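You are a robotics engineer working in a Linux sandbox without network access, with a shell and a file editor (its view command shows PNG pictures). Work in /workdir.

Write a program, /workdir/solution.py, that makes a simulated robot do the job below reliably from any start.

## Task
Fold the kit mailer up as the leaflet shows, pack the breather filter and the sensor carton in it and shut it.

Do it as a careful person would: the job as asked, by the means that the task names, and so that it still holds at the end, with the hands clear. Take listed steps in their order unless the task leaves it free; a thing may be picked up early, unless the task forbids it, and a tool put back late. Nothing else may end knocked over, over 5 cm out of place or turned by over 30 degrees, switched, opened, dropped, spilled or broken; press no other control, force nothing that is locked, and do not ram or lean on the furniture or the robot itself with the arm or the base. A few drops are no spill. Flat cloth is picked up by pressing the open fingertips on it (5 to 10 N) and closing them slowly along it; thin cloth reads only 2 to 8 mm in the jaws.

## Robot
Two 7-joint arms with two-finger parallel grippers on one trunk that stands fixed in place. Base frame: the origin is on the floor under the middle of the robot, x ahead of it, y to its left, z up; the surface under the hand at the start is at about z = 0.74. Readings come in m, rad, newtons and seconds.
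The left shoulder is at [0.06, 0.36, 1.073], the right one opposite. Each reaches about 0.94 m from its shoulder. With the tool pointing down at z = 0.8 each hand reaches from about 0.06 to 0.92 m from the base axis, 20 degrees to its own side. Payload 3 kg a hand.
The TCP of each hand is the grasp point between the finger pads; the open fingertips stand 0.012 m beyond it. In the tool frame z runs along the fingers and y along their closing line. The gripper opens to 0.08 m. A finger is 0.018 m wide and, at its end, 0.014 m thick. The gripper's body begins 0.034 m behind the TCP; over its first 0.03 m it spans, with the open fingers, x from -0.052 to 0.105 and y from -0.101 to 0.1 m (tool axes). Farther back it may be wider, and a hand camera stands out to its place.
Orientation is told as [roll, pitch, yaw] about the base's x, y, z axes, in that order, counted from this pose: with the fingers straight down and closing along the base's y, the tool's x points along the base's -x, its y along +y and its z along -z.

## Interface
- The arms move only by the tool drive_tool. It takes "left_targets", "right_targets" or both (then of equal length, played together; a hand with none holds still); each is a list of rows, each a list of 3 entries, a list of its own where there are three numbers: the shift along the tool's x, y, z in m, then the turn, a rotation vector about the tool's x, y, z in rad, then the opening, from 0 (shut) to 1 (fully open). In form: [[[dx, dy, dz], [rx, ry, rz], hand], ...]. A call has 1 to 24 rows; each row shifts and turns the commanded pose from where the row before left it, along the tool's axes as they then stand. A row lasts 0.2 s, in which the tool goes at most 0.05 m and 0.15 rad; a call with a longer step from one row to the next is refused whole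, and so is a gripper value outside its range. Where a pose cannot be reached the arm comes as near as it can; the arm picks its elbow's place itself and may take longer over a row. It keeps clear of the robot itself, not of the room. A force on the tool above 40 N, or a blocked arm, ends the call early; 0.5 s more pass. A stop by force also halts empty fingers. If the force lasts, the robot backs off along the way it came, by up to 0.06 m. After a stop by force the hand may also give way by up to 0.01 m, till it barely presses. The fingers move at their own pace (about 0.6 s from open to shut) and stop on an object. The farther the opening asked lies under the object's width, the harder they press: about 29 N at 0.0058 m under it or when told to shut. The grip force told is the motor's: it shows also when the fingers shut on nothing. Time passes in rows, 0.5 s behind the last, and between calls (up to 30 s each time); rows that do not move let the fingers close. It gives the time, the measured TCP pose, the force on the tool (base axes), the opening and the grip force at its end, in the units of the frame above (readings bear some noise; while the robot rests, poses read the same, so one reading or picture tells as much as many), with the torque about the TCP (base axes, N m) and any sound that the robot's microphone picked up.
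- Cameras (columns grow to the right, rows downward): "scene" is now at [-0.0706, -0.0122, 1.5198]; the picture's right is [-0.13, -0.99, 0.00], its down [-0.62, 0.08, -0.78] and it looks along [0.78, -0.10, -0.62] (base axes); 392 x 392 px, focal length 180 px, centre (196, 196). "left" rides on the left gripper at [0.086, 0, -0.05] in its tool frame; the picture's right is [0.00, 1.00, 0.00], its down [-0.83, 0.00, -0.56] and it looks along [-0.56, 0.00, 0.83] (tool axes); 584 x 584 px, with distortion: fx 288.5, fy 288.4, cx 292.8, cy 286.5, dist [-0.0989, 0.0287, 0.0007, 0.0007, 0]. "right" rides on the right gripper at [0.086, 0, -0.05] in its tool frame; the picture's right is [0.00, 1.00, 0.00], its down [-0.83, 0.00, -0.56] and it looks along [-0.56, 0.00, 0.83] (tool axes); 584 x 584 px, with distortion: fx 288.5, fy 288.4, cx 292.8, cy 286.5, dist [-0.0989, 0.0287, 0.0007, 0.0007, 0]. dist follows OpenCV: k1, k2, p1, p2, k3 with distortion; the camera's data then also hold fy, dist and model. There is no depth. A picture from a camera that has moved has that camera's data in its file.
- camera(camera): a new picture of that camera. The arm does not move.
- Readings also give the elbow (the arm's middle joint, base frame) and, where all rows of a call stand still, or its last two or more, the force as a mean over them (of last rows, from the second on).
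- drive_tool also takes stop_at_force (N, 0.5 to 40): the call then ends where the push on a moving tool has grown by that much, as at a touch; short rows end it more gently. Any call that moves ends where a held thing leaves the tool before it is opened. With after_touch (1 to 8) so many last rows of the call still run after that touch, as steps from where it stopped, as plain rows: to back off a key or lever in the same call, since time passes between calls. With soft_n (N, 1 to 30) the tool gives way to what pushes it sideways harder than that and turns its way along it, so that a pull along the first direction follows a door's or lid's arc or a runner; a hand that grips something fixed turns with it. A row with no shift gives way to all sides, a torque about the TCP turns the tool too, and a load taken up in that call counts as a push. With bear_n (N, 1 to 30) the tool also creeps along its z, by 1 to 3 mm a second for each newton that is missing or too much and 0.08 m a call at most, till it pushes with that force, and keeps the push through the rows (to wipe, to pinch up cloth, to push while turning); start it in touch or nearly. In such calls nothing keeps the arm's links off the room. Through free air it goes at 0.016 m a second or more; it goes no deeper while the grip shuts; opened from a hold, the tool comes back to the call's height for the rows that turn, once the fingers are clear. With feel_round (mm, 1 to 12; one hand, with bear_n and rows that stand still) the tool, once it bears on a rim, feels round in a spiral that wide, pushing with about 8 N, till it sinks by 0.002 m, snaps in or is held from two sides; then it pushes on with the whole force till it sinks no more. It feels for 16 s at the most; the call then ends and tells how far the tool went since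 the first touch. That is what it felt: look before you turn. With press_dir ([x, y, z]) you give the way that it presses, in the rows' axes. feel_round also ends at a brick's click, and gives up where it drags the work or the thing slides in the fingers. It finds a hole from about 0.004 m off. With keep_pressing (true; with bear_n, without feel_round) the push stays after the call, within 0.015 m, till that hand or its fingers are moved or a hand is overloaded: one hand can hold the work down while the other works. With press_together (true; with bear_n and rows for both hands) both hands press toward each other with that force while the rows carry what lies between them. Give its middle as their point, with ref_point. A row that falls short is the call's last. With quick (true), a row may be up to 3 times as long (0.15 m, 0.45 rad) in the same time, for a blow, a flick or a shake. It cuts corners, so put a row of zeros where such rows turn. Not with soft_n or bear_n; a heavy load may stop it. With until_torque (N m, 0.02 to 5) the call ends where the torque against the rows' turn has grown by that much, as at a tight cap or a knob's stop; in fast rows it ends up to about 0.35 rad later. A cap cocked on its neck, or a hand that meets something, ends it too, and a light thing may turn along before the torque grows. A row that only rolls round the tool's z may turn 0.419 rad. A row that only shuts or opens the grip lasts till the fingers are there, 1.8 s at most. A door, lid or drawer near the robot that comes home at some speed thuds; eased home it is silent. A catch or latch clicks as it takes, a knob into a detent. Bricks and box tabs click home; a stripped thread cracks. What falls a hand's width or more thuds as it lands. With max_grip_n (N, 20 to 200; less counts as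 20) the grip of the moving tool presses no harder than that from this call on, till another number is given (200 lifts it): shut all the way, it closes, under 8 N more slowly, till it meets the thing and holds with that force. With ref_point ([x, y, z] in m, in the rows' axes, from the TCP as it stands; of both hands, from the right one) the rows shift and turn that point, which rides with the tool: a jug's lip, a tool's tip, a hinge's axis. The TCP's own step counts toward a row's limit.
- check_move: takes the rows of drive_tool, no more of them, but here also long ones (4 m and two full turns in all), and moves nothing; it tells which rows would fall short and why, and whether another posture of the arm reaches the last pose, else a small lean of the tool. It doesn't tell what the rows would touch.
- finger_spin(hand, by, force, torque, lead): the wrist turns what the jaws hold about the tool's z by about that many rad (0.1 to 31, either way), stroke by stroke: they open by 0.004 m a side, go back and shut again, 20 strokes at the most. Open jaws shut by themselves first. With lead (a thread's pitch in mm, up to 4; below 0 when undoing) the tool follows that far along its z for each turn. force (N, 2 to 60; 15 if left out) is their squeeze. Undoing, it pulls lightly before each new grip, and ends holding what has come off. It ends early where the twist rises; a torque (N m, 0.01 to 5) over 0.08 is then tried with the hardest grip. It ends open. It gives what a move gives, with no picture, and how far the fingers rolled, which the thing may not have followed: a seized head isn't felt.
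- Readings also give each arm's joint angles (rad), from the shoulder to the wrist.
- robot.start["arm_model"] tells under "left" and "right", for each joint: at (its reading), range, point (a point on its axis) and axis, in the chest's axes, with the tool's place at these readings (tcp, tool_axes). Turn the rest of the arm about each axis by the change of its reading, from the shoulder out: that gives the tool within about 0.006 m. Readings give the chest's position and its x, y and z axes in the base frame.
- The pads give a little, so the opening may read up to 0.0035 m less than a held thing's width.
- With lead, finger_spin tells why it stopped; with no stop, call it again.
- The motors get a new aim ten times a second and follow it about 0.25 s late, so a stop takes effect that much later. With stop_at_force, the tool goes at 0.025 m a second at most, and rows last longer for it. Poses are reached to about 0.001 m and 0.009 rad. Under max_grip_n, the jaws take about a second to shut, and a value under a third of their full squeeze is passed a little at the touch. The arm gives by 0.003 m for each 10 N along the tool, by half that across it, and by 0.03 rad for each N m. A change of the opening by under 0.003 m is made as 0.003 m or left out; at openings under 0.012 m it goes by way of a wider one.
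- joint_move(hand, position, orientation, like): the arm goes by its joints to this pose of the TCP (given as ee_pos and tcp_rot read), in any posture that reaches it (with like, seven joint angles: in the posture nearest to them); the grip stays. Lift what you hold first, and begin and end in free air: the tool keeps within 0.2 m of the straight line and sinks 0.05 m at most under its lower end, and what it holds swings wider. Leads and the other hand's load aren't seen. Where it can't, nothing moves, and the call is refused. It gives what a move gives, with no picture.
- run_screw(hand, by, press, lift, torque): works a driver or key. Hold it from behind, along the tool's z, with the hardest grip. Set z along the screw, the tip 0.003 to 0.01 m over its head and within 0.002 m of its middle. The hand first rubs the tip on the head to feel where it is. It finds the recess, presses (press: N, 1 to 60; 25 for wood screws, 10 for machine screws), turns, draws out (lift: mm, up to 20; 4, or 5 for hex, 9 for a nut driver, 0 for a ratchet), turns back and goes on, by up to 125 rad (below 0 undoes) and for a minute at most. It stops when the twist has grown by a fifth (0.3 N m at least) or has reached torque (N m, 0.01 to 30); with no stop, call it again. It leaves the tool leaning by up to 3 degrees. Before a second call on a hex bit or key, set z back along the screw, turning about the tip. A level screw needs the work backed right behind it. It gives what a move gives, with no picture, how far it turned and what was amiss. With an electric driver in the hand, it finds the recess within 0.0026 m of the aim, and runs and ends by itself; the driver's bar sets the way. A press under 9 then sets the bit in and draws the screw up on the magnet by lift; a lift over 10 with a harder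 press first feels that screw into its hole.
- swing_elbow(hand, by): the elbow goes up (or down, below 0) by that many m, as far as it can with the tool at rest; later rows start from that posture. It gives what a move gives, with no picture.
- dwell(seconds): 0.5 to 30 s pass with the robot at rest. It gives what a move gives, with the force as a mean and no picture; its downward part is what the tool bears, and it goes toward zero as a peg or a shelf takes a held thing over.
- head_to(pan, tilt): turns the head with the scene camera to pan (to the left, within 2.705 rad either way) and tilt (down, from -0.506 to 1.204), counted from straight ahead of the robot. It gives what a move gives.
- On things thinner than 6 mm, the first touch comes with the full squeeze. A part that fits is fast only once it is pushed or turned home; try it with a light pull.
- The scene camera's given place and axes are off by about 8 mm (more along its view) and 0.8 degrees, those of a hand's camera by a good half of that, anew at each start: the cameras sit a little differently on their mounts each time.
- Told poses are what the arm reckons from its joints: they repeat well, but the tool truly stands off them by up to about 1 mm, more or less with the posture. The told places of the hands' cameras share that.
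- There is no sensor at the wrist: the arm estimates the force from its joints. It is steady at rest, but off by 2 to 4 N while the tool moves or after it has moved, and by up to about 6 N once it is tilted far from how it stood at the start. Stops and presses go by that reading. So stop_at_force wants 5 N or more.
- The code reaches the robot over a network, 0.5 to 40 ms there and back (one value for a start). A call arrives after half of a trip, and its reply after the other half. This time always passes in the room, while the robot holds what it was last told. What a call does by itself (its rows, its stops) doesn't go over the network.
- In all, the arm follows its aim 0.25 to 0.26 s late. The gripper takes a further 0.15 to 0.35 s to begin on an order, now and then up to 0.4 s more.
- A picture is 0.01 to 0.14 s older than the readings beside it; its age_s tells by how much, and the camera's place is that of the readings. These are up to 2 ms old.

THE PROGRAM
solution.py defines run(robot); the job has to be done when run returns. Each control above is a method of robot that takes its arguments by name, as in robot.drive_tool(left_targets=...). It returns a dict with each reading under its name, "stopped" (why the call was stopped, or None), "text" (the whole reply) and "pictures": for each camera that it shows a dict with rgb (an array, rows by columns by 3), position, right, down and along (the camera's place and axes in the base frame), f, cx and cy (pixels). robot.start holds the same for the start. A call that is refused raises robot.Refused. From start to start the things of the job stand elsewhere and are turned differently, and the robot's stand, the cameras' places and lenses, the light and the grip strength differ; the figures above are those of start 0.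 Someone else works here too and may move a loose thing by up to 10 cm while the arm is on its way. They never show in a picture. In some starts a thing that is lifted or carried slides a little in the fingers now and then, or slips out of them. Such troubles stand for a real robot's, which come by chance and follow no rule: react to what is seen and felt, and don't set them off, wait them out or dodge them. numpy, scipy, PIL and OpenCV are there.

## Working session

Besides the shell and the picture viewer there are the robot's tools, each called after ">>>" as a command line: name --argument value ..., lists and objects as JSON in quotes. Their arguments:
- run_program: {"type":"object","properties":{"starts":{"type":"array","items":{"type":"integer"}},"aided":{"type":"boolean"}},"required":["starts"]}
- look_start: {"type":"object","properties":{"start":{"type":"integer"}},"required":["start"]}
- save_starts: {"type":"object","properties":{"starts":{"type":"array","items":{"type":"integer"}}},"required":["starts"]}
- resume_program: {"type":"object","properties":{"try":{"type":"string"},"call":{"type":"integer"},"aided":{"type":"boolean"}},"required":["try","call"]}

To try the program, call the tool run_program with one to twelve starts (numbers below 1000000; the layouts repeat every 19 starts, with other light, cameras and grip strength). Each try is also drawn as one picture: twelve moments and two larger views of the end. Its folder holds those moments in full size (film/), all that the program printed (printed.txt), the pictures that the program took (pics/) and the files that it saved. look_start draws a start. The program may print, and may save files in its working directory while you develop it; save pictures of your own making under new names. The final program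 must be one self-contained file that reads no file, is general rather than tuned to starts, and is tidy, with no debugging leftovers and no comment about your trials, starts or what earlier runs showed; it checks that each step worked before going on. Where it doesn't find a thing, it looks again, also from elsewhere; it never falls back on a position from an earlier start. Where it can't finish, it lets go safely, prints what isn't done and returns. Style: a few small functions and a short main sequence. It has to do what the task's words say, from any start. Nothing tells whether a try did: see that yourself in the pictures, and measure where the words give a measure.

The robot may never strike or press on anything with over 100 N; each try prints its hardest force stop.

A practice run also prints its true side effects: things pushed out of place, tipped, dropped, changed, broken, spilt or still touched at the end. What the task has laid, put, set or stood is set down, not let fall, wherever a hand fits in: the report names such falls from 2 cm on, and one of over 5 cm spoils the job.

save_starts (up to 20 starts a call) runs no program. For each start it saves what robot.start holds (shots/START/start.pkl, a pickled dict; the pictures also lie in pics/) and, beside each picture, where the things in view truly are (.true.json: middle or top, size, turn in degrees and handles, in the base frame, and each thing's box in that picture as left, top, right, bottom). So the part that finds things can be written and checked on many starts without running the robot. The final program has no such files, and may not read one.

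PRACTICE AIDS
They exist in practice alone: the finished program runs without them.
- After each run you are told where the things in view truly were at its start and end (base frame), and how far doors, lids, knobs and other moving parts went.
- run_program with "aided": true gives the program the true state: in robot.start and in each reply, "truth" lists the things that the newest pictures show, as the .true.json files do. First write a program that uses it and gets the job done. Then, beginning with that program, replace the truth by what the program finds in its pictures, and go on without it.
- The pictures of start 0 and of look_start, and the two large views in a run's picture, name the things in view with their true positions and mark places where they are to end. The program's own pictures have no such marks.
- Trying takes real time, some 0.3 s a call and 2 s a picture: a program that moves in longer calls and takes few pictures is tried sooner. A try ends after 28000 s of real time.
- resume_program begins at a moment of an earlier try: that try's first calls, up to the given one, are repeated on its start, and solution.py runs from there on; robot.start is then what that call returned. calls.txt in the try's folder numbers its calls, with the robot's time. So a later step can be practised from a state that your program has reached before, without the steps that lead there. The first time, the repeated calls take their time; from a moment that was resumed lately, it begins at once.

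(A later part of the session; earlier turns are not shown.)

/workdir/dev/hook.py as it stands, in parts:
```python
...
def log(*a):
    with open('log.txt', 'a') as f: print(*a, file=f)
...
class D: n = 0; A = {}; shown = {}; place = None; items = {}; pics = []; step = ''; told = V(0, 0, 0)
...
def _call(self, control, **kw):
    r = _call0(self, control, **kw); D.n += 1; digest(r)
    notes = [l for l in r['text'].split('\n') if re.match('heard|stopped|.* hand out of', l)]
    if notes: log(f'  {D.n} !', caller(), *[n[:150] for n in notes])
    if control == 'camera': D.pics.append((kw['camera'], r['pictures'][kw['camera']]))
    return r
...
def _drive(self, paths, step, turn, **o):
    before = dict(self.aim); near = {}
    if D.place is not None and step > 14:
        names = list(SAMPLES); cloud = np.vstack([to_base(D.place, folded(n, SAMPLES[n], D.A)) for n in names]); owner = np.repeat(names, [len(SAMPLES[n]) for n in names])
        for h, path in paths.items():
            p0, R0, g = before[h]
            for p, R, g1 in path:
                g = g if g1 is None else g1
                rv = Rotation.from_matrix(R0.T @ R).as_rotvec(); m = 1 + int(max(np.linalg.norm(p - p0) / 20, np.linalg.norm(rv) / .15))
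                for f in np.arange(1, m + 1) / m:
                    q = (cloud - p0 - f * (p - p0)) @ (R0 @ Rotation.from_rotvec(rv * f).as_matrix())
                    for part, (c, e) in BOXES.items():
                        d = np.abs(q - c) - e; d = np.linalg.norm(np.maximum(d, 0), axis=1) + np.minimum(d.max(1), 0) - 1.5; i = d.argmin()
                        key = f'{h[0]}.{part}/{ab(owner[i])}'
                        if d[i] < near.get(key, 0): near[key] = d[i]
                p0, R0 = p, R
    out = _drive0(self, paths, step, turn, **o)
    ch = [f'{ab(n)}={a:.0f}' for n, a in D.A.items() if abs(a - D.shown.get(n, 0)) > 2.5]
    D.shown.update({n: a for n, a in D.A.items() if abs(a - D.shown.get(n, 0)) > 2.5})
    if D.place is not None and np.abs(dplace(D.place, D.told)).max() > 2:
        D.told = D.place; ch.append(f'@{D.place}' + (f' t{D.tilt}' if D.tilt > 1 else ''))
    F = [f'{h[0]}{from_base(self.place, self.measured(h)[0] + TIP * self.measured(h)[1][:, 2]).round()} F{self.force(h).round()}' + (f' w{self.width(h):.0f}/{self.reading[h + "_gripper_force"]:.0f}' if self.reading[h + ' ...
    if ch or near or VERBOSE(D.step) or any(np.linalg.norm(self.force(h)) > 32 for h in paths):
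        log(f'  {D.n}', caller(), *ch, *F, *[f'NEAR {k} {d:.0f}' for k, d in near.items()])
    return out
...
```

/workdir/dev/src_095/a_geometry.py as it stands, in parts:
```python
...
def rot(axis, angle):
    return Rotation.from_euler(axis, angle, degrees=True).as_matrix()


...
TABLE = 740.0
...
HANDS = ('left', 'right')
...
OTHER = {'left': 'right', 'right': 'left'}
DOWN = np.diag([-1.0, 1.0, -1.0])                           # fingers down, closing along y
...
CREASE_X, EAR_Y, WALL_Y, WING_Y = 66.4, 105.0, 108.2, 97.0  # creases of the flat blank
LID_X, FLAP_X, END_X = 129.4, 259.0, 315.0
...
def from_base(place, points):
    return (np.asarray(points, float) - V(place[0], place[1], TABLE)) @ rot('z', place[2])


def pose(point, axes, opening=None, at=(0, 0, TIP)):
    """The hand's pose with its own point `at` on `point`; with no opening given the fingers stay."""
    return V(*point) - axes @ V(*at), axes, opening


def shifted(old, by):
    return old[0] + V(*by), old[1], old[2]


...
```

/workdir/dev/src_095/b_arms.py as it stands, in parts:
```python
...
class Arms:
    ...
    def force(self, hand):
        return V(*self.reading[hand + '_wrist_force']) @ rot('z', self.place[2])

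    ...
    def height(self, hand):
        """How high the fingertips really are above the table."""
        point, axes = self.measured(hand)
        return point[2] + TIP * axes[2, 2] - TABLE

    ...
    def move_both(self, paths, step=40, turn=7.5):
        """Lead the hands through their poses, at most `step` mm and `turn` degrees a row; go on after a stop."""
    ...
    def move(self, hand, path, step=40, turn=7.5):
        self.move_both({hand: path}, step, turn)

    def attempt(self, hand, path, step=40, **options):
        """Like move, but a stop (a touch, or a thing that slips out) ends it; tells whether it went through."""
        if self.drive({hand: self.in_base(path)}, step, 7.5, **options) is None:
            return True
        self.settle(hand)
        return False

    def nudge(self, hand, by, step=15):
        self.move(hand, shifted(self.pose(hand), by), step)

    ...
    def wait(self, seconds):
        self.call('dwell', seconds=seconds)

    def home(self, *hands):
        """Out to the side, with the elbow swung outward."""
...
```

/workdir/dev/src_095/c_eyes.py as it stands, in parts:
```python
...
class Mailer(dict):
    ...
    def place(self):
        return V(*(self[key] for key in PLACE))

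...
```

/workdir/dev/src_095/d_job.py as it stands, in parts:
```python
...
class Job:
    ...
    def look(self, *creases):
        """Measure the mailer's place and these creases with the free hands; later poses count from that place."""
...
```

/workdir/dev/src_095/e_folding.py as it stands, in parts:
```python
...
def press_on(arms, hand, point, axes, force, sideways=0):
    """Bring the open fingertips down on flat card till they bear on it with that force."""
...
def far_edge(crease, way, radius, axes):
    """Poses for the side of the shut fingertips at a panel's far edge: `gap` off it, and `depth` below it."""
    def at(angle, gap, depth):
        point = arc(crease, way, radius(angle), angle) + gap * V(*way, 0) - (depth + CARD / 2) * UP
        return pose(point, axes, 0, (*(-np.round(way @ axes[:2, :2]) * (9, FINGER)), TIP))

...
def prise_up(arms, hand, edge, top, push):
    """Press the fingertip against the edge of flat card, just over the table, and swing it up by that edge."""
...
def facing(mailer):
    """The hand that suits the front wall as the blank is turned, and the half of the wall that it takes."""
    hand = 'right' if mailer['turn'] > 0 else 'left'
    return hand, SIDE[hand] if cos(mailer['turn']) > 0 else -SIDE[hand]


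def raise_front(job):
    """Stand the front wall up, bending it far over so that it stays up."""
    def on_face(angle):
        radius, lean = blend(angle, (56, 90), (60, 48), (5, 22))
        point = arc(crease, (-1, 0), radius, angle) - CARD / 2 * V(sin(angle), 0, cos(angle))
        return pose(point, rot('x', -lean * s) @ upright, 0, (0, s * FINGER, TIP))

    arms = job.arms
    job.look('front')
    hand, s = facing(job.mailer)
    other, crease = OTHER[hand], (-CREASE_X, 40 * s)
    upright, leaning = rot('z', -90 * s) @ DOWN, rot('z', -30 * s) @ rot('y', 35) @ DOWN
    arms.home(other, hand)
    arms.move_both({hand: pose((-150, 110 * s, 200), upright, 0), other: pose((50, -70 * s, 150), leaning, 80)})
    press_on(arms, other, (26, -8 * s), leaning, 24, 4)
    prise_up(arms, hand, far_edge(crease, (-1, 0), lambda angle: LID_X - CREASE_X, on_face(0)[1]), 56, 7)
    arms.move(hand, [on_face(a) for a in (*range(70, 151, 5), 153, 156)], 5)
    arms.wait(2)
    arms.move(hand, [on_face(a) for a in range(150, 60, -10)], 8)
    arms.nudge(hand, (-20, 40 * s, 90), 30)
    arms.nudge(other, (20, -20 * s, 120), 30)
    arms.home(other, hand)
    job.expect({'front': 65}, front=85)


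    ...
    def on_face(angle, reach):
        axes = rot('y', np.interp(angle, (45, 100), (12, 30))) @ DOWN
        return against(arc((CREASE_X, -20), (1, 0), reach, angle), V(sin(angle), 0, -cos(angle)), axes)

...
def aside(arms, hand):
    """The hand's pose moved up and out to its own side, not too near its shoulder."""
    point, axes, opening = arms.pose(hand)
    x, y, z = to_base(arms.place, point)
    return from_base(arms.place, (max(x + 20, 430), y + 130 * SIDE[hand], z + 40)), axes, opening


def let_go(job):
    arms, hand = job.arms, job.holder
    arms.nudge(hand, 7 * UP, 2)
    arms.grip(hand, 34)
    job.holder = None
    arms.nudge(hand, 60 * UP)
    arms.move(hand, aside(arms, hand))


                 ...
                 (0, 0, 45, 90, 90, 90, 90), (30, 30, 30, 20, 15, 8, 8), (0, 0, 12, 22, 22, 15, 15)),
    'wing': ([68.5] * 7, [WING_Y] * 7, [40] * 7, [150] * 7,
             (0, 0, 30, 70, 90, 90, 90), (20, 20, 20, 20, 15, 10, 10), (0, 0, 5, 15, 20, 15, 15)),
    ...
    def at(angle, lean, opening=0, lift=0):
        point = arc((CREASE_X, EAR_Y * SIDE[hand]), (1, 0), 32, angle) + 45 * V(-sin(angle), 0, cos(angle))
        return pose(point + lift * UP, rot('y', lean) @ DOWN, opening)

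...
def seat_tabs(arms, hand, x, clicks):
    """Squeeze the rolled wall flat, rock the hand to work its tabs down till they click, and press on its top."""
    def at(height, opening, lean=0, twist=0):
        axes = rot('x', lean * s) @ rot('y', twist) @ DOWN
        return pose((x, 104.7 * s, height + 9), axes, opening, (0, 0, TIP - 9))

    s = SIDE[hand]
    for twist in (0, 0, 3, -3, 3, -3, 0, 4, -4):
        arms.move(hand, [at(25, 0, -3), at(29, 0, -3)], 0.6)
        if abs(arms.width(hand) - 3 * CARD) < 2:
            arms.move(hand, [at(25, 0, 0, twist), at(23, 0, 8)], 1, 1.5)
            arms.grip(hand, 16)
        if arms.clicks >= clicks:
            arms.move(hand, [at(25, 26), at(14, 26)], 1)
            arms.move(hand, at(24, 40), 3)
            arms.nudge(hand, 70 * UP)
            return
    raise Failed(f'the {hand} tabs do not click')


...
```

```bash
cd /workdir && for s in 10 8 13 0; do echo "--- $s"; grep "LOOK\|shut_lid\|fold_wing\|prise_up\|edge\|true_up_back:91[15]" runs/096_start$s/log.txt | cut -c1-130; done | grep -v "LOOK.*lid=-\?[0-9]*([-0-9]*) n="
```

```text
--- 10
== 1 stand the carton aside call 11 t=18 edge 306 err [0.2 0.2 0.1]
  37 LOOK [532.3  43.4 180.6] err [ 0.2 -0.2  0.1] front=0(0) n=594 2s
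  50 ! prise_up:663 stopped in row 14 (left hand): the force on the tool passed its limit at 40 N (the readings are from after the
  52 prise_up:664 front=3 r[-140.   40.    6.] F[-10.  -2.   1.]
  53 prise_up:665 front=55 @[529.8  43.2 179.5] r[-112.   40.   53.] F[-7. -2.  3.]
  65 LOOK [530.4  44.  179.7] err [-0.  -0.4 -0. ] front=81(81) n=517 2s
  98 prise_up:663 @[410.8  65.    1. ] l[327. -46.   4.] F[11.  1. -1.]
  100 prise_up:665 lid=34 flap=8 l[287. -47. 118.] F[10.  4.  4.]
  126 LOOK [411.9  64.6   0.8] err [-0.1 -0.4 -0.2] back=90(89) lid=13(14) front=80(80) flap=1(1) n=571 4s
  154 LOOK [523.   12.9  -0.2] err [ 0.8 -0.5  0.3] back=77(76) lid=12(13) lfe=91(90) lbe=86(85) n=293 2s
  183 LOOK [525.9  13.7   0. ] err [ 0.5 -0.3 -0.2] back=79(77) lid=11(13) rfe=90(92) rbe=89(84) n=312 2s
  188 true_up_back:911 back=72 r[  26. -104.   46.] F[-5. -5. 29.] w3/36 NEAR r.link/flap -24 NEAR r.body/rw -13 NEAR r.link/lid -
  192 true_up_back:915 rbe=84 back=86 r[  19. -104.   32.] F[-0.  0.  1.] NEAR r.link/flap -13
  299 fold_wing:890 lw=150 @[530.6  17.7  -2.9] l[ 39.  65. 151.] F[-2.  6.  1.]
  301 fold_wing:892 lw=90 l[ 37. 125. 152.] F[-0.  0.  1.]
  302 fold_wing:893 @[527.4  15.2  -0.8] l[ 17. 245. 192.] F[-0.  0.  2.]
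  313 fold_wing:890 rw=150 @[530.6  12.    2.4] r[ 38. -66. 150.] F[-2. -5. -1.]
  315 fold_wing:892 rw=90 r[  35. -126.  151.] F[ 0.  0. -1.]
  326 LOOK [529.   15.4   0.7] err [-0.4 -0.  -0. ] lid=-2(-2) flap=39(40) lw=91(90) rw=90(90) n=585 3s
  328 shut_lid:1038 flap=87 l[ 52.  -0. 200.] F[-0. -1.  6.]
  329 shut_lid:1040 lid=3 flap=123 @[536.2  17.   -0.4] l[ 54.  -0. 165.] F[-2. -3.  6.]
  331 shut_lid:1041 lid=68 flap=117 @[539.6  16.    0.8] l[-28.  -1.  87.] F[ 1. -1.  3.] w40/4
  332 shut_lid:1043 lid=74 flap=101 l[-36.  -1.  99.] F[-0. -1.  0.]
  333 shut_lid:1044 lid=88 flap=92 @[545.6  16.    0.8] l[-28.  -1.  68.] F[-0. -1.  4.]
  334 shut_lid:1045 lid=91 flap=89 l[-28.  -1.  64.] F[-2.  1.  7.]
--- 8
== 1 stand the carton aside call 11 t=20 edge 306 err [ 0.4  1.  -0.5]
  37 LOOK [ 443.1 -101.7  -33.4] err [-0.9  0.2 -0.5] front=1(0) n=566 2s
  50 ! prise_up:663 stopped in row 14 (right hand): the force on the tool passed its limit at 40 N (the readings are from after th
  53 prise_up:665 front=54 l[-113.   39.   52.] F[-10.   1.   8.]
  65 LOOK [ 443.6 -103.   -33.9] err [-0.8  0.6 -0.5] front=82(82) n=608 2s
  96 prise_up:663 @[407.6  65.    0.8] l[327. -46.   3.] F[11.  5.  0.]
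  98 prise_up:665 lid=35 flap=9 l[286. -48. 117.] F[7. 2. 2.]
  124 LOOK [409.1  64.7  -0.2] err [ 0.1  0.7 -0.2] back=90(89) lid=13(14) front=81(80) flap=1(1) n=574 3s
  152 LOOK [522.8  13.7  -0.4] err [ 0.   0.5 -0.4] back=77(76) lid=12(14) lfe=90(90) lbe=88(85) n=307 2s
  181 LOOK [526.5  14.8  -1.1] err [ 1.1  1.4 -0.8] back=80(78) lid=12(14) rfe=90(92) rbe=86(86) n=320 2s
  186 true_up_back:911 back=72 r[  27. -104.   45.] F[-5. -4. 30.] w3/37 NEAR r.link/flap -25 NEAR r.body/rw -15 NEAR r.link/lid -
  190 true_up_back:915 rbe=86 back=86 r[  22. -105.   32.] F[-1. -1. -1.] NEAR r.link/flap -16
  300 fold_wing:890 lw=150 @[529.6  15.7  -2.9] l[ 39.  65. 152.] F[-3.  5. -1.]
  302 fold_wing:892 lw=90 @[527.4  14.2  -1.8] l[ 38. 125. 152.] F[-1. -2. -1.]
  314 fold_wing:890 rw=150 @[528.7  11.    1.7] r[ 39. -67. 151.] F[-5. -6. -0.]
  316 fold_wing:892 rw=90 r[  37. -126.  152.] F[ 1. -0. -0.]
  327 LOOK [526.8  13.8  -0.9] err [-0.8  0.2 -0.6] lid=-2(-2) flap=39(39) lw=90(90) rw=91(90) n=567 4s
  329 shut_lid:1038 lid=-1 flap=86 @[529.6  14.   -0.8] l[ 53.  -0. 201.] F[-1. -0.  3.]
  330 shut_lid:1040 lid=2 flap=120 @[533.2  14.2  -0.6] l[ 55.  -1. 166.] F[-1.  0.  4.]
  332 shut_lid:1041 lid=67 flap=116 @[538.2  14.4  -0.5] l[-28.  -1.  88.] F[-0. -0.  1.] w40/3
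  333 shut_lid:1043 lid=73 flap=101 l[-34.  -0. 100.] F[-0.  1.  0.]
  334 shut_lid:1044 lid=87 flap=93 @[545.4  14.8  -0.8] l[-28.  -1.  70.] F[ 1. -0.  1.]
  335 shut_lid:1045 lid=91 flap=89 l[-27.  -1.  63.] F[-0.  0.  2.]
--- 13
== 1 stand the carton aside call 11 t=17 edge 354 err [-0.2 -0.6 -0.1]
  37 LOOK [535.   49.7  30.1] err [-0.4 -1.  -0.1] front=0(0) n=699 2s
  52 prise_up:665 front=52 @[538.   52.4  31.2] r[-111.  -41.   52.] F[-13.  -2.   7.]
  64 LOOK [537.1  52.1  30.8] err [-0.2 -0.5 -0.2] front=81(82) n=674 2s
  95 prise_up:663 @[424.2  77.5   1.1] l[325. -46.   4.] F[14.  5.  0.]
  97 prise_up:665 lid=36 flap=9 l[285. -47. 117.] F[9. 4. 5.]
  123 LOOK [425.8  76.3   0.8] err [-0.2 -0.7 -0.2] back=90(90) lid=14(14) front=80(80) flap=2(1) n=384 3s
  151 LOOK [518.8  16.2   0.6] err [-1.  -0.4  0.1] back=79(78) lid=12(14) lfe=90(92) lbe=87(86) n=315 2s
  180 LOOK [520.7  15.5   0.8] err [ 0.1 -1.5 -0.1] back=79(78) lid=12(14) rfe=90(91) rbe=90(85) n=342 2s
  185 true_up_back:911 back=73 r[  26. -104.   43.] F[-4. -1. 27.] w3/25 NEAR r.link/flap -24 NEAR r.link/lid -29 NEAR r.body/rw -
  189 true_up_back:915 back=86 rbe=85 r[  20. -104.   30.] F[-0. -0. -3.] NEAR r.link/flap -13
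  297 fold_wing:890 lw=149 @[524.7  20.2  -2.2] l[ 39.  67. 149.] F[-2.  3. -0.]
  299 fold_wing:892 lw=89 @[523.4  19.   -0.2] l[ 37. 127. 150.] F[ 1. -0.  1.]
  311 fold_wing:890 rw=150 @[526.5  15.    3.8] r[ 38. -64. 152.] F[-2. -0. -2.]
  313 fold_wing:892 rw=89 r[  36. -124.  153.] F[-1.  3. -3.]
  324 LOOK [522.2  17.3   1.7] err [-0.7 -0.7  0.1] lid=-2(-2) flap=40(40) lw=89(89) rw=89(89) n=585 4s
  326 shut_lid:1038 flap=88 @[525.8  18.2   1.6] l[ 53.   1. 198.] F[-1.  1.  4.]
  327 shut_lid:1040 lid=1 flap=126 l[ 54.   1. 162.] F[-1.  2.  6.]
  329 shut_lid:1041 lid=67 l[-28.   1.  86.] F[ 4. -1.  3.] w41/4
  330 shut_lid:1043 lid=75 flap=101 @[531.3  18.    1.7] l[-35.   2.  97.] F[-2.  2.  5.]
  331 shut_lid:1044 lid=89 flap=91 @[535.3  18.    1.7] l[-28.   2.  67.] F[-0.  1.  3.]
--- 0
== 1 stand the carton aside call 11 t=18 edge 355 err [0.9 0.6 0.1]
  37 LOOK [530.1  50.3  -2.9] err [0.4 0.3 0. ] front=0(0) n=713 2s
  50 prise_up:663 @[532.   49.6  -3.1] l[-140.   42.    2.] F[-10.   1.   0.]
  52 prise_up:665 front=53 l[-112.   41.   51.] F[-10.   4.   8.]
  64 LOOK [532.1  49.3  -3.6] err [ 0.8  0.3 -0.1] front=81(82) n=684 2s
  95 prise_up:663 @[427.3  78.3   0.4] l[325. -45.   4.] F[10.  2. -1.]
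  97 prise_up:665 lid=34 flap=9 l[286. -47. 115.] F[8. 4. 5.]
  123 LOOK [428.4  77.9   0.1] err [ 0.4 -0.1  0.1] back=90(90) lid=13(13) front=80(80) flap=1(1) n=431 3s
  151 LOOK [521.8  12.8  -0.2] err [ 0.4 -0.2 -0. ] back=77(76) lid=13(13) lfe=89(91) lbe=87(85) n=328 2s
  180 LOOK [523.4  13.   -0.3] err [ 0.6  0.2 -0.3] back=78(77) lid=12(13) rfe=89(91) rbe=88(85) n=350 2s
  185 true_up_back:911 back=72 r[  27. -106.   44.] F[-1. -0. 30.] w3/29 NEAR r.link/flap -25 NEAR r.body/lid -17 NEAR r.link/lid 
  189 true_up_back:915 rbe=85 back=86 r[  19. -105.   30.] F[-0.  0.  0.] NEAR r.link/flap -15
  295 fold_wing:890 lw=150 @[527.4  15.   -1.8] l[ 37.  65. 150.] F[-3.  4. -1.]
  297 fold_wing:892 lw=90 l[ 34. 124. 150.] F[-1.  1.  1.]
  309 fold_wing:890 rw=151 @[529.4  10.    3.5] r[ 39. -65. 151.] F[-5. -4. -0.]
  311 fold_wing:892 rw=90 @[526.7  11.8   0.6] r[  37. -125.  152.] F[-2. -1.  0.]
  322 LOOK [524.9  13.6  -0.6] err [-0.3  0.  -0.1] lid=-1(-2) flap=39(40) lw=90(90) rw=91(90) n=616 3s
  324 shut_lid:1038 flap=88 @[526.8  14.   -0.6] l[ 48.  -1. 198.] F[-1.  0.  4.]
  325 shut_lid:1040 lid=3 flap=125 l[ 50.  -1. 163.] F[-3.  0.  4.]
  327 shut_lid:1041 lid=68 flap=122 l[-32.  -0.  86.] F[-2.  2.  3.] w40/4
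  328 shut_lid:1043 lid=75 flap=101 @[530.6  13.6  -0.9] l[-39.   0.  97.] F[-1.  0.  1.]
  329 shut_lid:1044 lid=89 flap=91 @[535.4  13.8  -0.8] l[-32.   0.  66.] F[0. 0. 2.]
```

```bash
cd /workdir && python3 - <<'E'
p='dev/hook.py'; s=open(p).read()
s=s.replace("""> 1 else '') for h in paths]""","""> 1 else '') for h in HANDS if h in paths or np.linalg.norm(self.force(h)) > 20]""")
s=s.replace("any(np.linalg.norm(self.force(h)) > 32 for h in paths)","any(np.linalg.norm(self.force(h)) > 32 for h in HANDS)")
s=s.replace("notes = [l for l in r['text'].split('\\n') if re.match('heard|stopped|.* hand out of', l)]","notes = [re.sub(r'\\(the readings.*|; the commanded pose is now.*', '', l) for l in r['text'].split('\\n') if re.match('heard|stopped|.* hand out of', l)]")
open(p,'w').write(s)
E
./mk2 from=096_start8:3 last=4 v=front
```

```text
resume at call 33
```

>>> resume_program --try "096_start8" --call 33 --aided true

```text
start 8: the program ran to its end; ended at 128 s after 34 calls; force stops 2, the hardest at 53 N; side effects: none; picture: runs/097_start8/film.png
truly, at the start (base frame, m): kit mailer middle [0.444, -0.102, 0.741], turned -123.0 degrees; breather filter middle [0.569, 0.263, 0.76], turned -19.0 degrees; kit mailer inside top [0.447, -0.104, 0.743], turned -123.0 degrees; sensor carton middle [0.569, -0.448, 0.754], turned -150.0 degrees; kit mailer right lid wing middle [0.543, -0.31, 0.741], turned to 0.0 degrees (shut 90.0, open 0.0); kit mailer left inner wall middle [0.557, 0.074, 0.741], turned to 0.0 degrees (shut 90.0, open 0.0); kit mailer left wall top middle [0.539, 0.045, 0.741], turned to 0.0 degrees (shut 90.0, open 0.0); kit mailer right back ear middle [0.452, -0.268, 0.741], turned to 0.0 degrees (shut 90.0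, open 0.0); kit mailer left outer wall middle [0.52, 0.016, 0.741], turned to 0.0 degrees (shut 90.0, open 0.0); kit mailer left front ear middle [0.436, 0.064, 0.741], turned to -0.0 degrees (shut 90.0, open 0.0); kit mailer lid middle [0.607, -0.207, 0.741], turned to -0.0 degrees (shut 90.0, open 0.0); kit mailer left back ear middle [0.598, -0.041, 0.741], turned to 0.0 degrees (shut 90.0, open 0.0); kit mailer back wall middle [0.527, -0.155, 0.741], turned to -0.0 degrees (shut 90.0, open 0.0); kit mailer right outer wall middle [0.368, -0.22, 0.741], turned to 0.0 degrees (shut 90.0, open 0.0); kit mailer right wall top middle [0.349, -0.249, 0.741], turned to 0.0 degrees (shut 90.0, open 0.0); kit mailer tuck flap middle [0.685, -0.258, 0.741], turned to -0.0 degrees (shut 90.0, open 0.0)
truly, at the end (base frame, m): kit mailer middle [0.454, -0.11, 0.742], turned -126.0 degrees; breather filter middle [0.586, 0.433, 0.76], turned -19.0 degrees; kit mailer inside top [0.457, -0.112, 0.743], turned -126.0 degrees; sensor carton middle [0.589, -0.431, 0.754], turned -180.0 degrees; kit mailer left front ear middle [0.456, 0.054, 0.755], turned to 0.0 degrees (shut 90.0, open 0.0); kit mailer right back ear middle [0.454, -0.276, 0.742], turned to 0.0 degrees (shut 90.0, open 0.0); kit mailer left wall top middle [0.555, 0.032, 0.742], turned to -0.0 degrees (shut 90.0, open 0.0); kit mailer left inner wall middle [0.575, 0.06, 0.742], turned to -0.0 degrees (shut 90.0, open 0.0); kit mailer right wall top middle [0.352, -0.252, 0.742], turned to -0.0 degrees (shut 90.0, open 0.0); kit mailer left outer wall middle [0.535, 0.004, 0.742], turned to 0.0 degrees (shut 90.0, open 0.0); kit mailer right inner wall middle [0.332, -0.28, 0.742], turned to -0.0 degrees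 (shut 90.0, open 0.0); kit mailer right outer wall middle [0.372, -0.224, 0.742], turned to 0.1 degrees (shut 90.0, open 0.0); kit mailer right front ear middle [0.299, -0.165, 0.755], turned to 0.0 degrees (shut 90.0, open 0.0); kit mailer right lid wing middle [0.543, -0.322, 0.742], turned to 0.0 degrees (shut 90.0, open 0.0); kit mailer left back ear middle [0.611, -0.056, 0.742], turned to 0.0 degrees (shut 90.0, open 0.0); kit mailer front wall middle [0.377, -0.055, 0.755], turned to 26.0 degrees (shut 90.0, open 0.0)
truly, parts that move: kit mailer right lid wing turns from 90 (shut) to 0 (open) degrees: 0 at the start, 0 to 0 on the way, 0 at the end; kit mailer left inner wall turns from 90 (shut) to 0 (open) degrees: 0 at the start, 0 to 0 on the way, -0 at the end; kit mailer left wall top turns from 90 (shut) to 0 (open) degrees: 0 at the start, 0 to 0 on the way, -0 at the end; kit mailer right back ear turns from 90 (shut) to 0 (open) degrees: 0 at the start, 0 to 0 on the way, 0 at the end; kit mailer left outer wall turns from 90 (shut) to 0 (open) degrees: 0 at the start, 0 to 0.1 on the way, 0 at the end; kit mailer left front ear turns from 90 (shut) to 0 (open) degrees: -0 at the start, -0 to -0 on the way, 0 at the end; kit mailer lid turns from 90 (shut) to 0 (open) degrees: -0 at the start, -0 to -0 on the way, -0 at the end; kit mailer left back ear turns from 90 (shut) to 0 (open) degrees: 0 at the start, 0 to 0 on the way, 0 at the end
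raise the front wall: the front crease stands at 28 degrees
```

```bash
cd /workdir && ./lg 1 170 | grep -v "views_from\|stand_by\|home:"
```

```text
runs/097_start8
== 3 raise the front wall call 33 t=58
  37 LOOK [ 443.3 -101.7  -33.4] err [-0.8  0.3 -0.5] front=1(0) n=579 2s
  41 raise_front:692 l[-149.  111.  199.] F[-1. -0. -0.] r[ 50. -70. 150.] F[-1. -2.  0.]
  42 press_on:640 r[26. -8. 26.] F[-2. -0. -0.]
  43 press_on:641 r[26. -7. 12.] F[-1. -1.  1.]
  44 press_on:643 r[26. -7.  8.] F[-1. -1.  4.]
  45 press_on:645 r[26. -7.  8.] F[-1. -3. 20.]
  46 press_on:645 r[26. -7.  8.] F[ 1. -0. 22.]
  47 press_on:645 r[26. -7.  8.] F[ 1. -0. 25.]
  48 prise_up:659 l[-150.   41.    3.] F[-1.  0. -2.] r[26. -7.  8.] F[ 1. -0. 25.]
  49 prise_up:661 l[-149.   42.    1.] F[-3.  2.  9.] r[26. -7.  8.] F[ 1. -0. 25.]
  50 ! prise_up:663 stopped in row 16 (right hand): the force on the tool passed its limit at 40 N 
  50 prise_up:663 @[ 445.6 -104.4  -33.3] l[-141.   41.    1.] F[ 1. -2.  0.]
  51 prise_up:663 l[-139.   41.    2.] F[-8.  1.  0.] r[26. -8.  8.] F[ 0. -1. 29.]
  52 prise_up:664 l[-139.   41.    3.] F[-6.  1. -0.] r[26. -8.  8.] F[ 0. -2. 29.]
  53 prise_up:665 front=53 l[-113.   41.   51.] F[-11.   2.   6.] r[26. -7.  8.] F[ 1. -1. 28.]
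  54 ! raise_front:695 stopped in row 3 (right hand): the force on the tool passed its limit at 53 N 
  54 raise_front:695 front=26 @[ 456.  -109.2  -35.6] l[-108.   42.   53.] F[ 1. -1. -0.]
  55 raise_front:695 l[-37.  39.  23.] F[-0. -0. -1.] r[28. -8.  8.] F[ 5.  1. 28.]
  57 raise_front:697 l[-101.   39.   54.] F[ 1. -1. -1.] r[28. -8.  8.] F[ 5.  2. 28.]
  58 raise_front:698 l[-121.   79.  143.] F[ 1. -0. -0.] r[28. -8.  8.] F[ 6.  1. 28.]
  59 raise_front:699 r[ 42. -30. 119.] F[-2. -0.  0.]
  66 LOOK [ 452.8 -109.4  -36.2] err [-1.2  0.5 -0.5] front=28(26) n=560 2s
PRINT raise the front wall: the front crease stands at 28 degrees
  66 WITHDRAW
```

```bash
cd /workdir && cat > dev/x.py <<'E'
def probe(job):
    arms = job.arms
    job.look('front')
    hand, s = facing(job.mailer); other = OTHER[hand]
    upright = rot('z', -90 * s) @ DOWN
    variants = {
        'now': ((26, -8 * s), rot('z', -30 * s) @ rot('y', 35) @ DOWN, 24, 4),
        'light': ((26, -8 * s), rot('z', -30 * s) @ rot('y', 35) @ DOWN, 14, 2),
        'side': ((0, -70 * s), rot('x', 20 * s) @ rot('z', 90 * s) @ DOWN, 24, 0),
        'side light': ((0, -70 * s), rot('x', 20 * s) @ rot('z', 90 * s) @ DOWN, 16, 0),
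        'upright': ((40, -30 * s), rot('z', -30 * s) @ rot('y', 10) @ DOWN, 24, 0),
    }
    for name, (point, axes, force, sideways) in variants.items():
        log('VARIANT', name)
        arms.home(other, hand); arms.place = D.place.copy()
        arms.move_both({hand: pose((-150, 110 * s, 200), upright, 0), other: pose((50, -70 * s, 150), axes, 80)})
        press_on(arms, other, point, axes, force, sideways)
        edge = far_edge((-CREASE_X, 20 * s), (-1, 0), lambda angle: LID_X - CREASE_X, rot('x', -5 * s) @ upright)
        arms.move(hand, [edge(0, 7, -height) for height in (80, 15, 3.5)])
        before = arms.height(hand)
        arms.move(hand, edge(0, 7, 1.2), 0.4)
        hover = 3.5 - (before - arms.height(hand)) + 0.7
        for k in range(5):
            arms.place = D.place.copy()
            arms.move(hand, [edge(0, 5, -hover), edge(0, -8, -hover)], 1.2)
            log('  PUSH', arms.force(hand), arms.force(other), from_base(arms.place, (*D.place[:2], TABLE))[:2], round(D.place[2] - arms.place[2], 1))
            arms.move(hand, edge(0, 5, -hover), 3)
        arms.nudge(hand, (-20, 40 * s, 90), 30); arms.nudge(other, (20, -20 * s, 120), 30)
STEPS = list(STEPS); STEPS[3] = ('probe', probe)
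E
./mk2 from=096_start8:3 last=4 extra=dev/x.py
```

```text
resume at call 33
```

>>> resume_program --try "096_start8" --call 33 --aided true

```text
start 8: the program ran to its end; ended at 293 s after 114 calls; force stops 2, the hardest at 40 N; side effects: sk box is still touched; sk box back is still touched; picture: runs/098_start8/film.png
truly, at the start (base frame, m): kit mailer middle [0.444, -0.102, 0.741], turned -123.0 degrees; breather filter middle [0.569, 0.263, 0.76], turned -19.0 degrees; kit mailer inside top [0.447, -0.104, 0.743], turned -123.0 degrees; sensor carton middle [0.569, -0.448, 0.754], turned -150.0 degrees; kit mailer right lid wing middle [0.543, -0.31, 0.741], turned to 0.0 degrees (shut 90.0, open 0.0); kit mailer left inner wall middle [0.557, 0.074, 0.741], turned to 0.0 degrees (shut 90.0, open 0.0); kit mailer left wall top middle [0.539, 0.045, 0.741], turned to 0.0 degrees (shut 90.0, open 0.0); kit mailer right back ear middle [0.452, -0.268, 0.741], turned to 0.0 degrees (shut 90.0, open 0.0); kit mailer left outer wall middle [0.52, 0.016, 0.741], turned to 0.0 degrees (shut 90.0, open 0.0); kit mailer left front ear middle [0.436, 0.064, 0.741], turned to -0.0 degrees (shut 90.0, open 0.0); kit mailer lid middle [0.607, -0.207, 0.741], turned to -0.0 degrees (shut 90.0, open 0.0); kit mailer left back ear middle [0.598, -0.041, 0.741], turned to 0.0 degrees (shut 90.0, open 0.0); kit mailer back wall middle [0.527, -0.155, 0.741], turned to -0.0 degrees (shut 90.0, open 0.0); kit mailer right outer wall middle [0.368, -0.22, 0.741], turned to 0.0 degrees (shut 90.0, open 0.0); kit mailer right wall top middle [0.349, -0.249, 0.741], turned to 0.0 degrees (shut 90.0, open 0.0); kit mailer tuck flap middle [0.685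, -0.258, 0.741], turned to -0.0 degrees (shut 90.0, open 0.0)
truly, at the end (base frame, m): kit mailer middle [0.468, -0.134, 0.741], turned -133.0 degrees; breather filter middle [0.586, 0.433, 0.76], turned -19.0 degrees; kit mailer inside top [0.471, -0.137, 0.743], turned -133.0 degrees; sensor carton middle [0.589, -0.433, 0.754], turned 178.0 degrees; kit mailer back wall middle [0.54, -0.202, 0.741], turned to 0.0 degrees (shut 90.0, open 0.0); kit mailer right outer wall middle [0.372, -0.236, 0.742], turned to 0.0 degrees (shut 90.0, open 0.0); kit mailer right back ear middle [0.446, -0.299, 0.742], turned to 0.0 degrees (shut 90.0, open 0.0); kit mailer front wall middle [0.397, -0.067, 0.742], turned to 0.0 degrees (shut 90.0, open 0.0); kit mailer right wall top middle [0.348, -0.262, 0.742], turned to 0.0 degrees (shut 90.0, open 0.0); kit mailer lid middle [0.61, -0.268, 0.741], turned to 0.0 degrees (shut 90.0, open 0.0); kit mailer left back ear middle [0.631, -0.103, 0.742], turned to 0.1 degrees (shut 90.0, open 0.0); kit mailer right front ear middle [0.305, -0.166, 0.742], turned to 0.0 degrees (shut 90.0, open 0.0); kit mailer left outer wall middle [0.564, -0.033, 0.742], turned to 0.0 degrees (shut 90.0, open 0.0); kit mailer right lid wing middle [0.528, -0.357, 0.742], turned to 0.0 degrees (shut 90.0, open 0.0); kit mailer right inner wall middle [0.325, -0.286, 0.742], turned to 0.0 degrees (shut 90.0, open 0.0); kit mailer left front ear middle [0.491, 0.03, 0.742], turned to 0.0 degrees (shut 90.0, open 0.0)
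truly, parts that move: kit mailer right lid wing turns from 90 (shut) to 0 (open) degrees: 0 at the start, 0 to 0 on the way, 0 at the end; kit mailer left inner wall turns from 90 (shut) to 0 (open) degrees: 0 at the start, 0 to 0 on the way, 0 at the end; kit mailer left wall top turns from 90 (shut) to 0 (open) degrees: 0 at the start, 0 to 0 on the way, 0 at the end; kit mailer right back ear turns from 90 (shut) to 0 (open) degrees: 0 at the start, 0 to 0 on the way, 0 at the end; kit mailer left outer wall turns from 90 (shut) to 0 (open) degrees: 0 at the start, 0 to 0 on the way, 0 at the end; kit mailer left front ear turns from 90 (shut) to 0 (open) degrees: -0 at the start, -0 to -0 on the way, 0 at the end; kit mailer lid turns from 90 (shut) to 0 (open) degrees: -0 at the start, -0 to -0 on the way, 0 at the end; kit mailer left back ear turns from 90 (shut) to 0 (open) degrees: 0 at the start, 0 to 0.1 on the way, 0.1 at the end
probe: a hand did not get to its place
```

```bash
cd /workdir && ./lg 1 170 | grep "VARIANT\|PUSH\| ! \|PRINT\|Error"
```

```text
VARIANT now
  PUSH [-12.1   0.4   2.7] [ 3.2  1.6 24.3] [0. 0.] 0.0
  PUSH [-11.7  -0.1   3.3] [ 3.1  1.5 24.4] [0. 0.] 0.0
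  PUSH [-11.5   1.5   3.2] [ 3.4  1.2 24.2] [0. 0.] 0.0
  PUSH [-11.8   2.5   3.4] [ 3.3  1.4 24.3] [0. 0.] 0.0
  58 ! probe:1265 stopped in row 12 (right hand): the force on the tool passed its limit at 40 N 
  PUSH [-10.5   0.5   1.5] [ 2.   7.6 30.3] [ 2.6 -1.1] -0.4
VARIANT light
  PUSH [-11.8  -0.4   2.4] [ 3.2 -3.  15.6] [ 3.  -0.9] -0.5
  PUSH [-10.1   3.4   0.4] [ 5.  -4.1 14.9] [ 4.4 -0.2] -0.4
  PUSH [-8.7  0.5 -0.8] [ 4.7 -4.3 14.7] [ 4.4 -0.4] -0.7
  PUSH [-10.4   1.1   1.4] [ 5.  -4.4 15.2] [ 4.1 -0.3] -0.4
  PUSH [-11.8   2.5   3. ] [ 5.8 -4.8 15.7] [ 3.7 -0.4] -0.5
VARIANT side
  PUSH [-10.4   1.4   2.8] [ 1.2 -2.  24.8] [ 1.5 -0.7] -0.4
  PUSH [-11.3   2.9   4.5] [ 3.6 -4.1 24.7] [ 2.  -0.3] -0.4
  PUSH [-13.5   1.7   1.9] [ 4.8 -3.7 24.1] [ 1.1 -0.2] -0.5
  PUSH [-11.6   1.7   2.3] [ 5.5 -4.4 24.5] [ 1.8 -0.7] -0.7
  107 ! probe:1265 stopped in row 13 (right hand): the force on the tool passed its limit at 40 N 
  PUSH [-6.9  2.   1.2] [ 7.5 -6.4 22.3] [ 3.1 -1.1] -1.3
VARIANT side light
  PUSH [-10.1   0.9   1.3] [ 2.9 -1.4 18.2] [ 2.9 -1.1] -1.0
  PUSH [-13.8   4.3   1.7] [ 4.5 -2.9 17.9] [ 2.3 -1. ] -0.7
  PUSH [-10.6   4.2   1.9] [ 5.2 -3.6 18.1] [ 3.1 -1.6] -1.3
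  PUSH [-12.3   4.7   4.8] [ 6.  -4.6 18.1] [ 3.6 -1.4] -1.7
  PUSH [-11.7   5.3   3.9] [ 6.6 -5.1 18.5] [ 3.9 -1.9] -1.4
VARIANT upright
  146 ! probe:1259 left hand out of reach, approached as far as the arm can: row 2 (row 2: the arm would meet the other arm; short by 0.023 m and 0.017 rad)
PRINT probe: a hand did not get to its place
```

```bash
cd /workdir && python3 - <<'E'
p='src/e_folding.py'; s=open(p).read()
s=s.replace("""    press_on(arms, other, (26, -8 * s), leaning, 24, 4)
    prise_up(arms, hand, far_edge(crease, (-1, 0), lambda angle: LID_X - CREASE_X, on_face(0)[1]), 56, 7)
    arms.move(hand, [on_face(a) for a in (*range(70, 151, 5), 153, 156)], 5)
    arms.wait(2)
""","""    press_on(arms, other, (26, -8 * s), leaning, 15, 2)
    prise_up(arms, hand, far_edge(crease, (-1, 0), lambda angle: LID_X - CREASE_X, on_face(0)[1]), 56, 10)
    arms.move(hand, [shifted(on_face(a), (4, 0, 0)) for a in (*range(70, 151, 5), 153, 156)], 5)
    arms.wait(8)
""")
s=s.replace("""    'wing': ([68.5] * 7, [WING_Y] * 7, [40] * 7, [150] * 7,""","""    'wing': ([68.5] * 7, [WING_Y] * 7, (40, 40, 40, 40, 38, 33, 30), [150] * 7,""")
s=s.replace("""            arms.move(hand, [at(25, 26), at(14, 26)], 1)
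""","""            arms.move(hand, [at(25, 26), at(10, 26)], 1)
""")
s=s.replace("""    arms.move(hand, aside(arms, hand))
""","""    arms.attempt(hand, aside(arms, hand))
""")
open(p,'w').write(s)
E
./mk2 from=096_start8:3 v=front
```

```text
resume at call 33
```

>>> resume_program --try "096_start8" --call 33 --aided true

```text
start 8: the program ran to its end; ended at 131 s after 33 calls; force stops 1, the hardest at 40 N; side effects: none; picture: runs/099_start8/film.png
truly, at the start (base frame, m): kit mailer middle [0.444, -0.102, 0.741], turned -123.0 degrees; breather filter middle [0.569, 0.263, 0.76], turned -19.0 degrees; kit mailer inside top [0.447, -0.104, 0.743], turned -123.0 degrees; sensor carton middle [0.569, -0.448, 0.754], turned -150.0 degrees; kit mailer right lid wing middle [0.543, -0.31, 0.741], turned to 0.0 degrees (shut 90.0, open 0.0); kit mailer left inner wall middle [0.557, 0.074, 0.741], turned to 0.0 degrees (shut 90.0, open 0.0); kit mailer left wall top middle [0.539, 0.045, 0.741], turned to 0.0 degrees (shut 90.0, open 0.0); kit mailer right back ear middle [0.452, -0.268, 0.741], turned to 0.0 degrees (shut 90.0, open 0.0); kit mailer left outer wall middle [0.52, 0.016, 0.741], turned to 0.0 degrees (shut 90.0, open 0.0); kit mailer left front ear middle [0.436, 0.064, 0.741], turned to -0.0 degrees (shut 90.0, open 0.0); kit mailer lid middle [0.607, -0.207, 0.741], turned to -0.0 degrees (shut 90.0, open 0.0); kit mailer left back ear middle [0.598, -0.041, 0.741], turned to 0.0 degrees (shut 90.0, open 0.0); kit mailer back wall middle [0.527, -0.155, 0.741], turned to -0.0 degrees (shut 90.0, open 0.0); kit mailer right outer wall middle [0.368, -0.22, 0.741], turned to 0.0 degrees (shut 90.0, open 0.0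); kit mailer right wall top middle [0.349, -0.249, 0.741], turned to 0.0 degrees (shut 90.0, open 0.0); kit mailer tuck flap middle [0.685, -0.258, 0.741], turned to -0.0 degrees (shut 90.0, open 0.0)
truly, at the end (base frame, m): kit mailer middle [0.449, -0.107, 0.742], turned -125.0 degrees; breather filter middle [0.586, 0.433, 0.76], turned -19.0 degrees; kit mailer inside top [0.452, -0.11, 0.743], turned -125.0 degrees; sensor carton middle [0.589, -0.431, 0.754], turned -180.0 degrees; kit mailer left inner wall middle [0.568, 0.065, 0.742], turned to -0.0 degrees (shut 90.0, open 0.0); kit mailer left wall top middle [0.548, 0.036, 0.742], turned to -0.0 degrees (shut 90.0, open 0.0); kit mailer right back ear middle [0.452, -0.273, 0.742], turned to 0.0 degrees (shut 90.0, open 0.0); kit mailer left outer wall middle [0.528, 0.008, 0.742], turned to 0.0 degrees (shut 90.0, open 0.0); kit mailer right wall top middle [0.349, -0.251, 0.742], turned to -0.0 degrees (shut 90.0, open 0.0); kit mailer right inner wall middle [0.33, -0.279, 0.742], turned to -0.0 degrees (shut 90.0, open 0.0); kit mailer right outer wall middle [0.369, -0.222, 0.742], turned to 0.0 degrees (shut 90.0, open 0.0); kit mailer left front ear middle [0.446, 0.059, 0.744], turned to 0.0 degrees (shut 90.0, open 0.0); kit mailer right lid wing middle [0.541, -0.318, 0.742], turned to 0.0 degrees (shut 90.0, open 0.0); kit mailer left back ear middle [0.605, -0.052, 0.742], turned to 0.0 degrees (shut 90.0, open 0.0); kit mailer right front ear middle [0.293, -0.163, 0.744], turned to 0.0 degrees (shut 90.0, open 0.0); kit mailer back wall middle [0.529, -0.163, 0.742], turned to -0.0 degrees (shut 90.0, open 0.0)
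truly, parts that move: kit mailer right lid wing turns from 90 (shut) to 0 (open) degrees: 0 at the start, 0 to 0 on the way, 0 at the end; kit mailer left inner wall turns from 90 (shut) to 0 (open) degrees: 0 at the start, 0 to 0 on the way, -0 at the end; kit mailer left wall top turns from 90 (shut) to 0 (open) degrees: 0 at the start, 0 to 0 on the way, -0 at the end; kit mailer right back ear turns from 90 (shut) to 0 (open) degrees: 0 at the start, 0 to 0 on the way, 0 at the end; kit mailer left outer wall turns from 90 (shut) to 0 (open) degrees: 0 at the start, 0 to 0 on the way, 0 at the end; kit mailer left front ear turns from 90 (shut) to 0 (open) degrees: -0 at the start, -0 to -0 on the way, 0 at the end; kit mailer lid turns from 90 (shut) to 0 (open) degrees: -0 at the start, -0 to -0 on the way, -0 at the end; kit mailer left back ear turns from 90 (shut) to 0 (open) degrees: 0 at the start, 0 to 0 on the way, 0 at the end
raise the front wall: the front crease stands at 6 degrees
```

```bash
cd /workdir && ./lg 1 150 | grep "raise_front\|prise_up\|seat_tabs\|fold_wing\| ! \|PRINT\|DONE"
```

```text
  41 raise_front:692 l[-151.  110.  199.] F[-0.  1.  0.] r[ 50. -70. 150.] F[-1. -0.  0.]
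  48 prise_up:659 l[-151.   40.    2.] F[ 1. -1.  0.]
  49 prise_up:661 l[-151.   41.    1.] F[-2.  1. 10.]
  50 prise_up:663 @[ 446.4 -105.   -33.8] l[-137.   40.    2.] F[-10.   2.   2.]
  51 prise_up:664 l[-137.   40.    2.] F[-9.  2. -0.]
  52 ! prise_up:665 stopped in row 11 (right hand): the force on the tool passed its limit at 40 N 
  52 prise_up:665 front=4 @[ 449.  -107.4  -34.6] l[-130.   40.   27.] F[ 0. -2. -1.]
  53 prise_up:665 l[-106.   40.   51.] F[-2.  1.  1.] r[28. -9.  8.] F[-0. -4. 23.]
  54 raise_front:695 l[-33.  40.  22.] F[-0. -0. -1.] r[28. -9.  8.] F[ 0. -3. 23.]
  56 raise_front:697 l[-101.   40.   52.] F[ 0. -1. -2.] r[28. -9.  8.] F[ 0. -3. 22.]
  57 raise_front:698 l[-121.   80.  143.] F[ 1. -1. -2.] r[28. -9.  8.] F[ 0. -3. 23.]
  58 raise_front:699 r[ 45. -29. 121.] F[-1. -1. -0.]
PRINT raise the front wall: the front crease stands at 6 degrees
```

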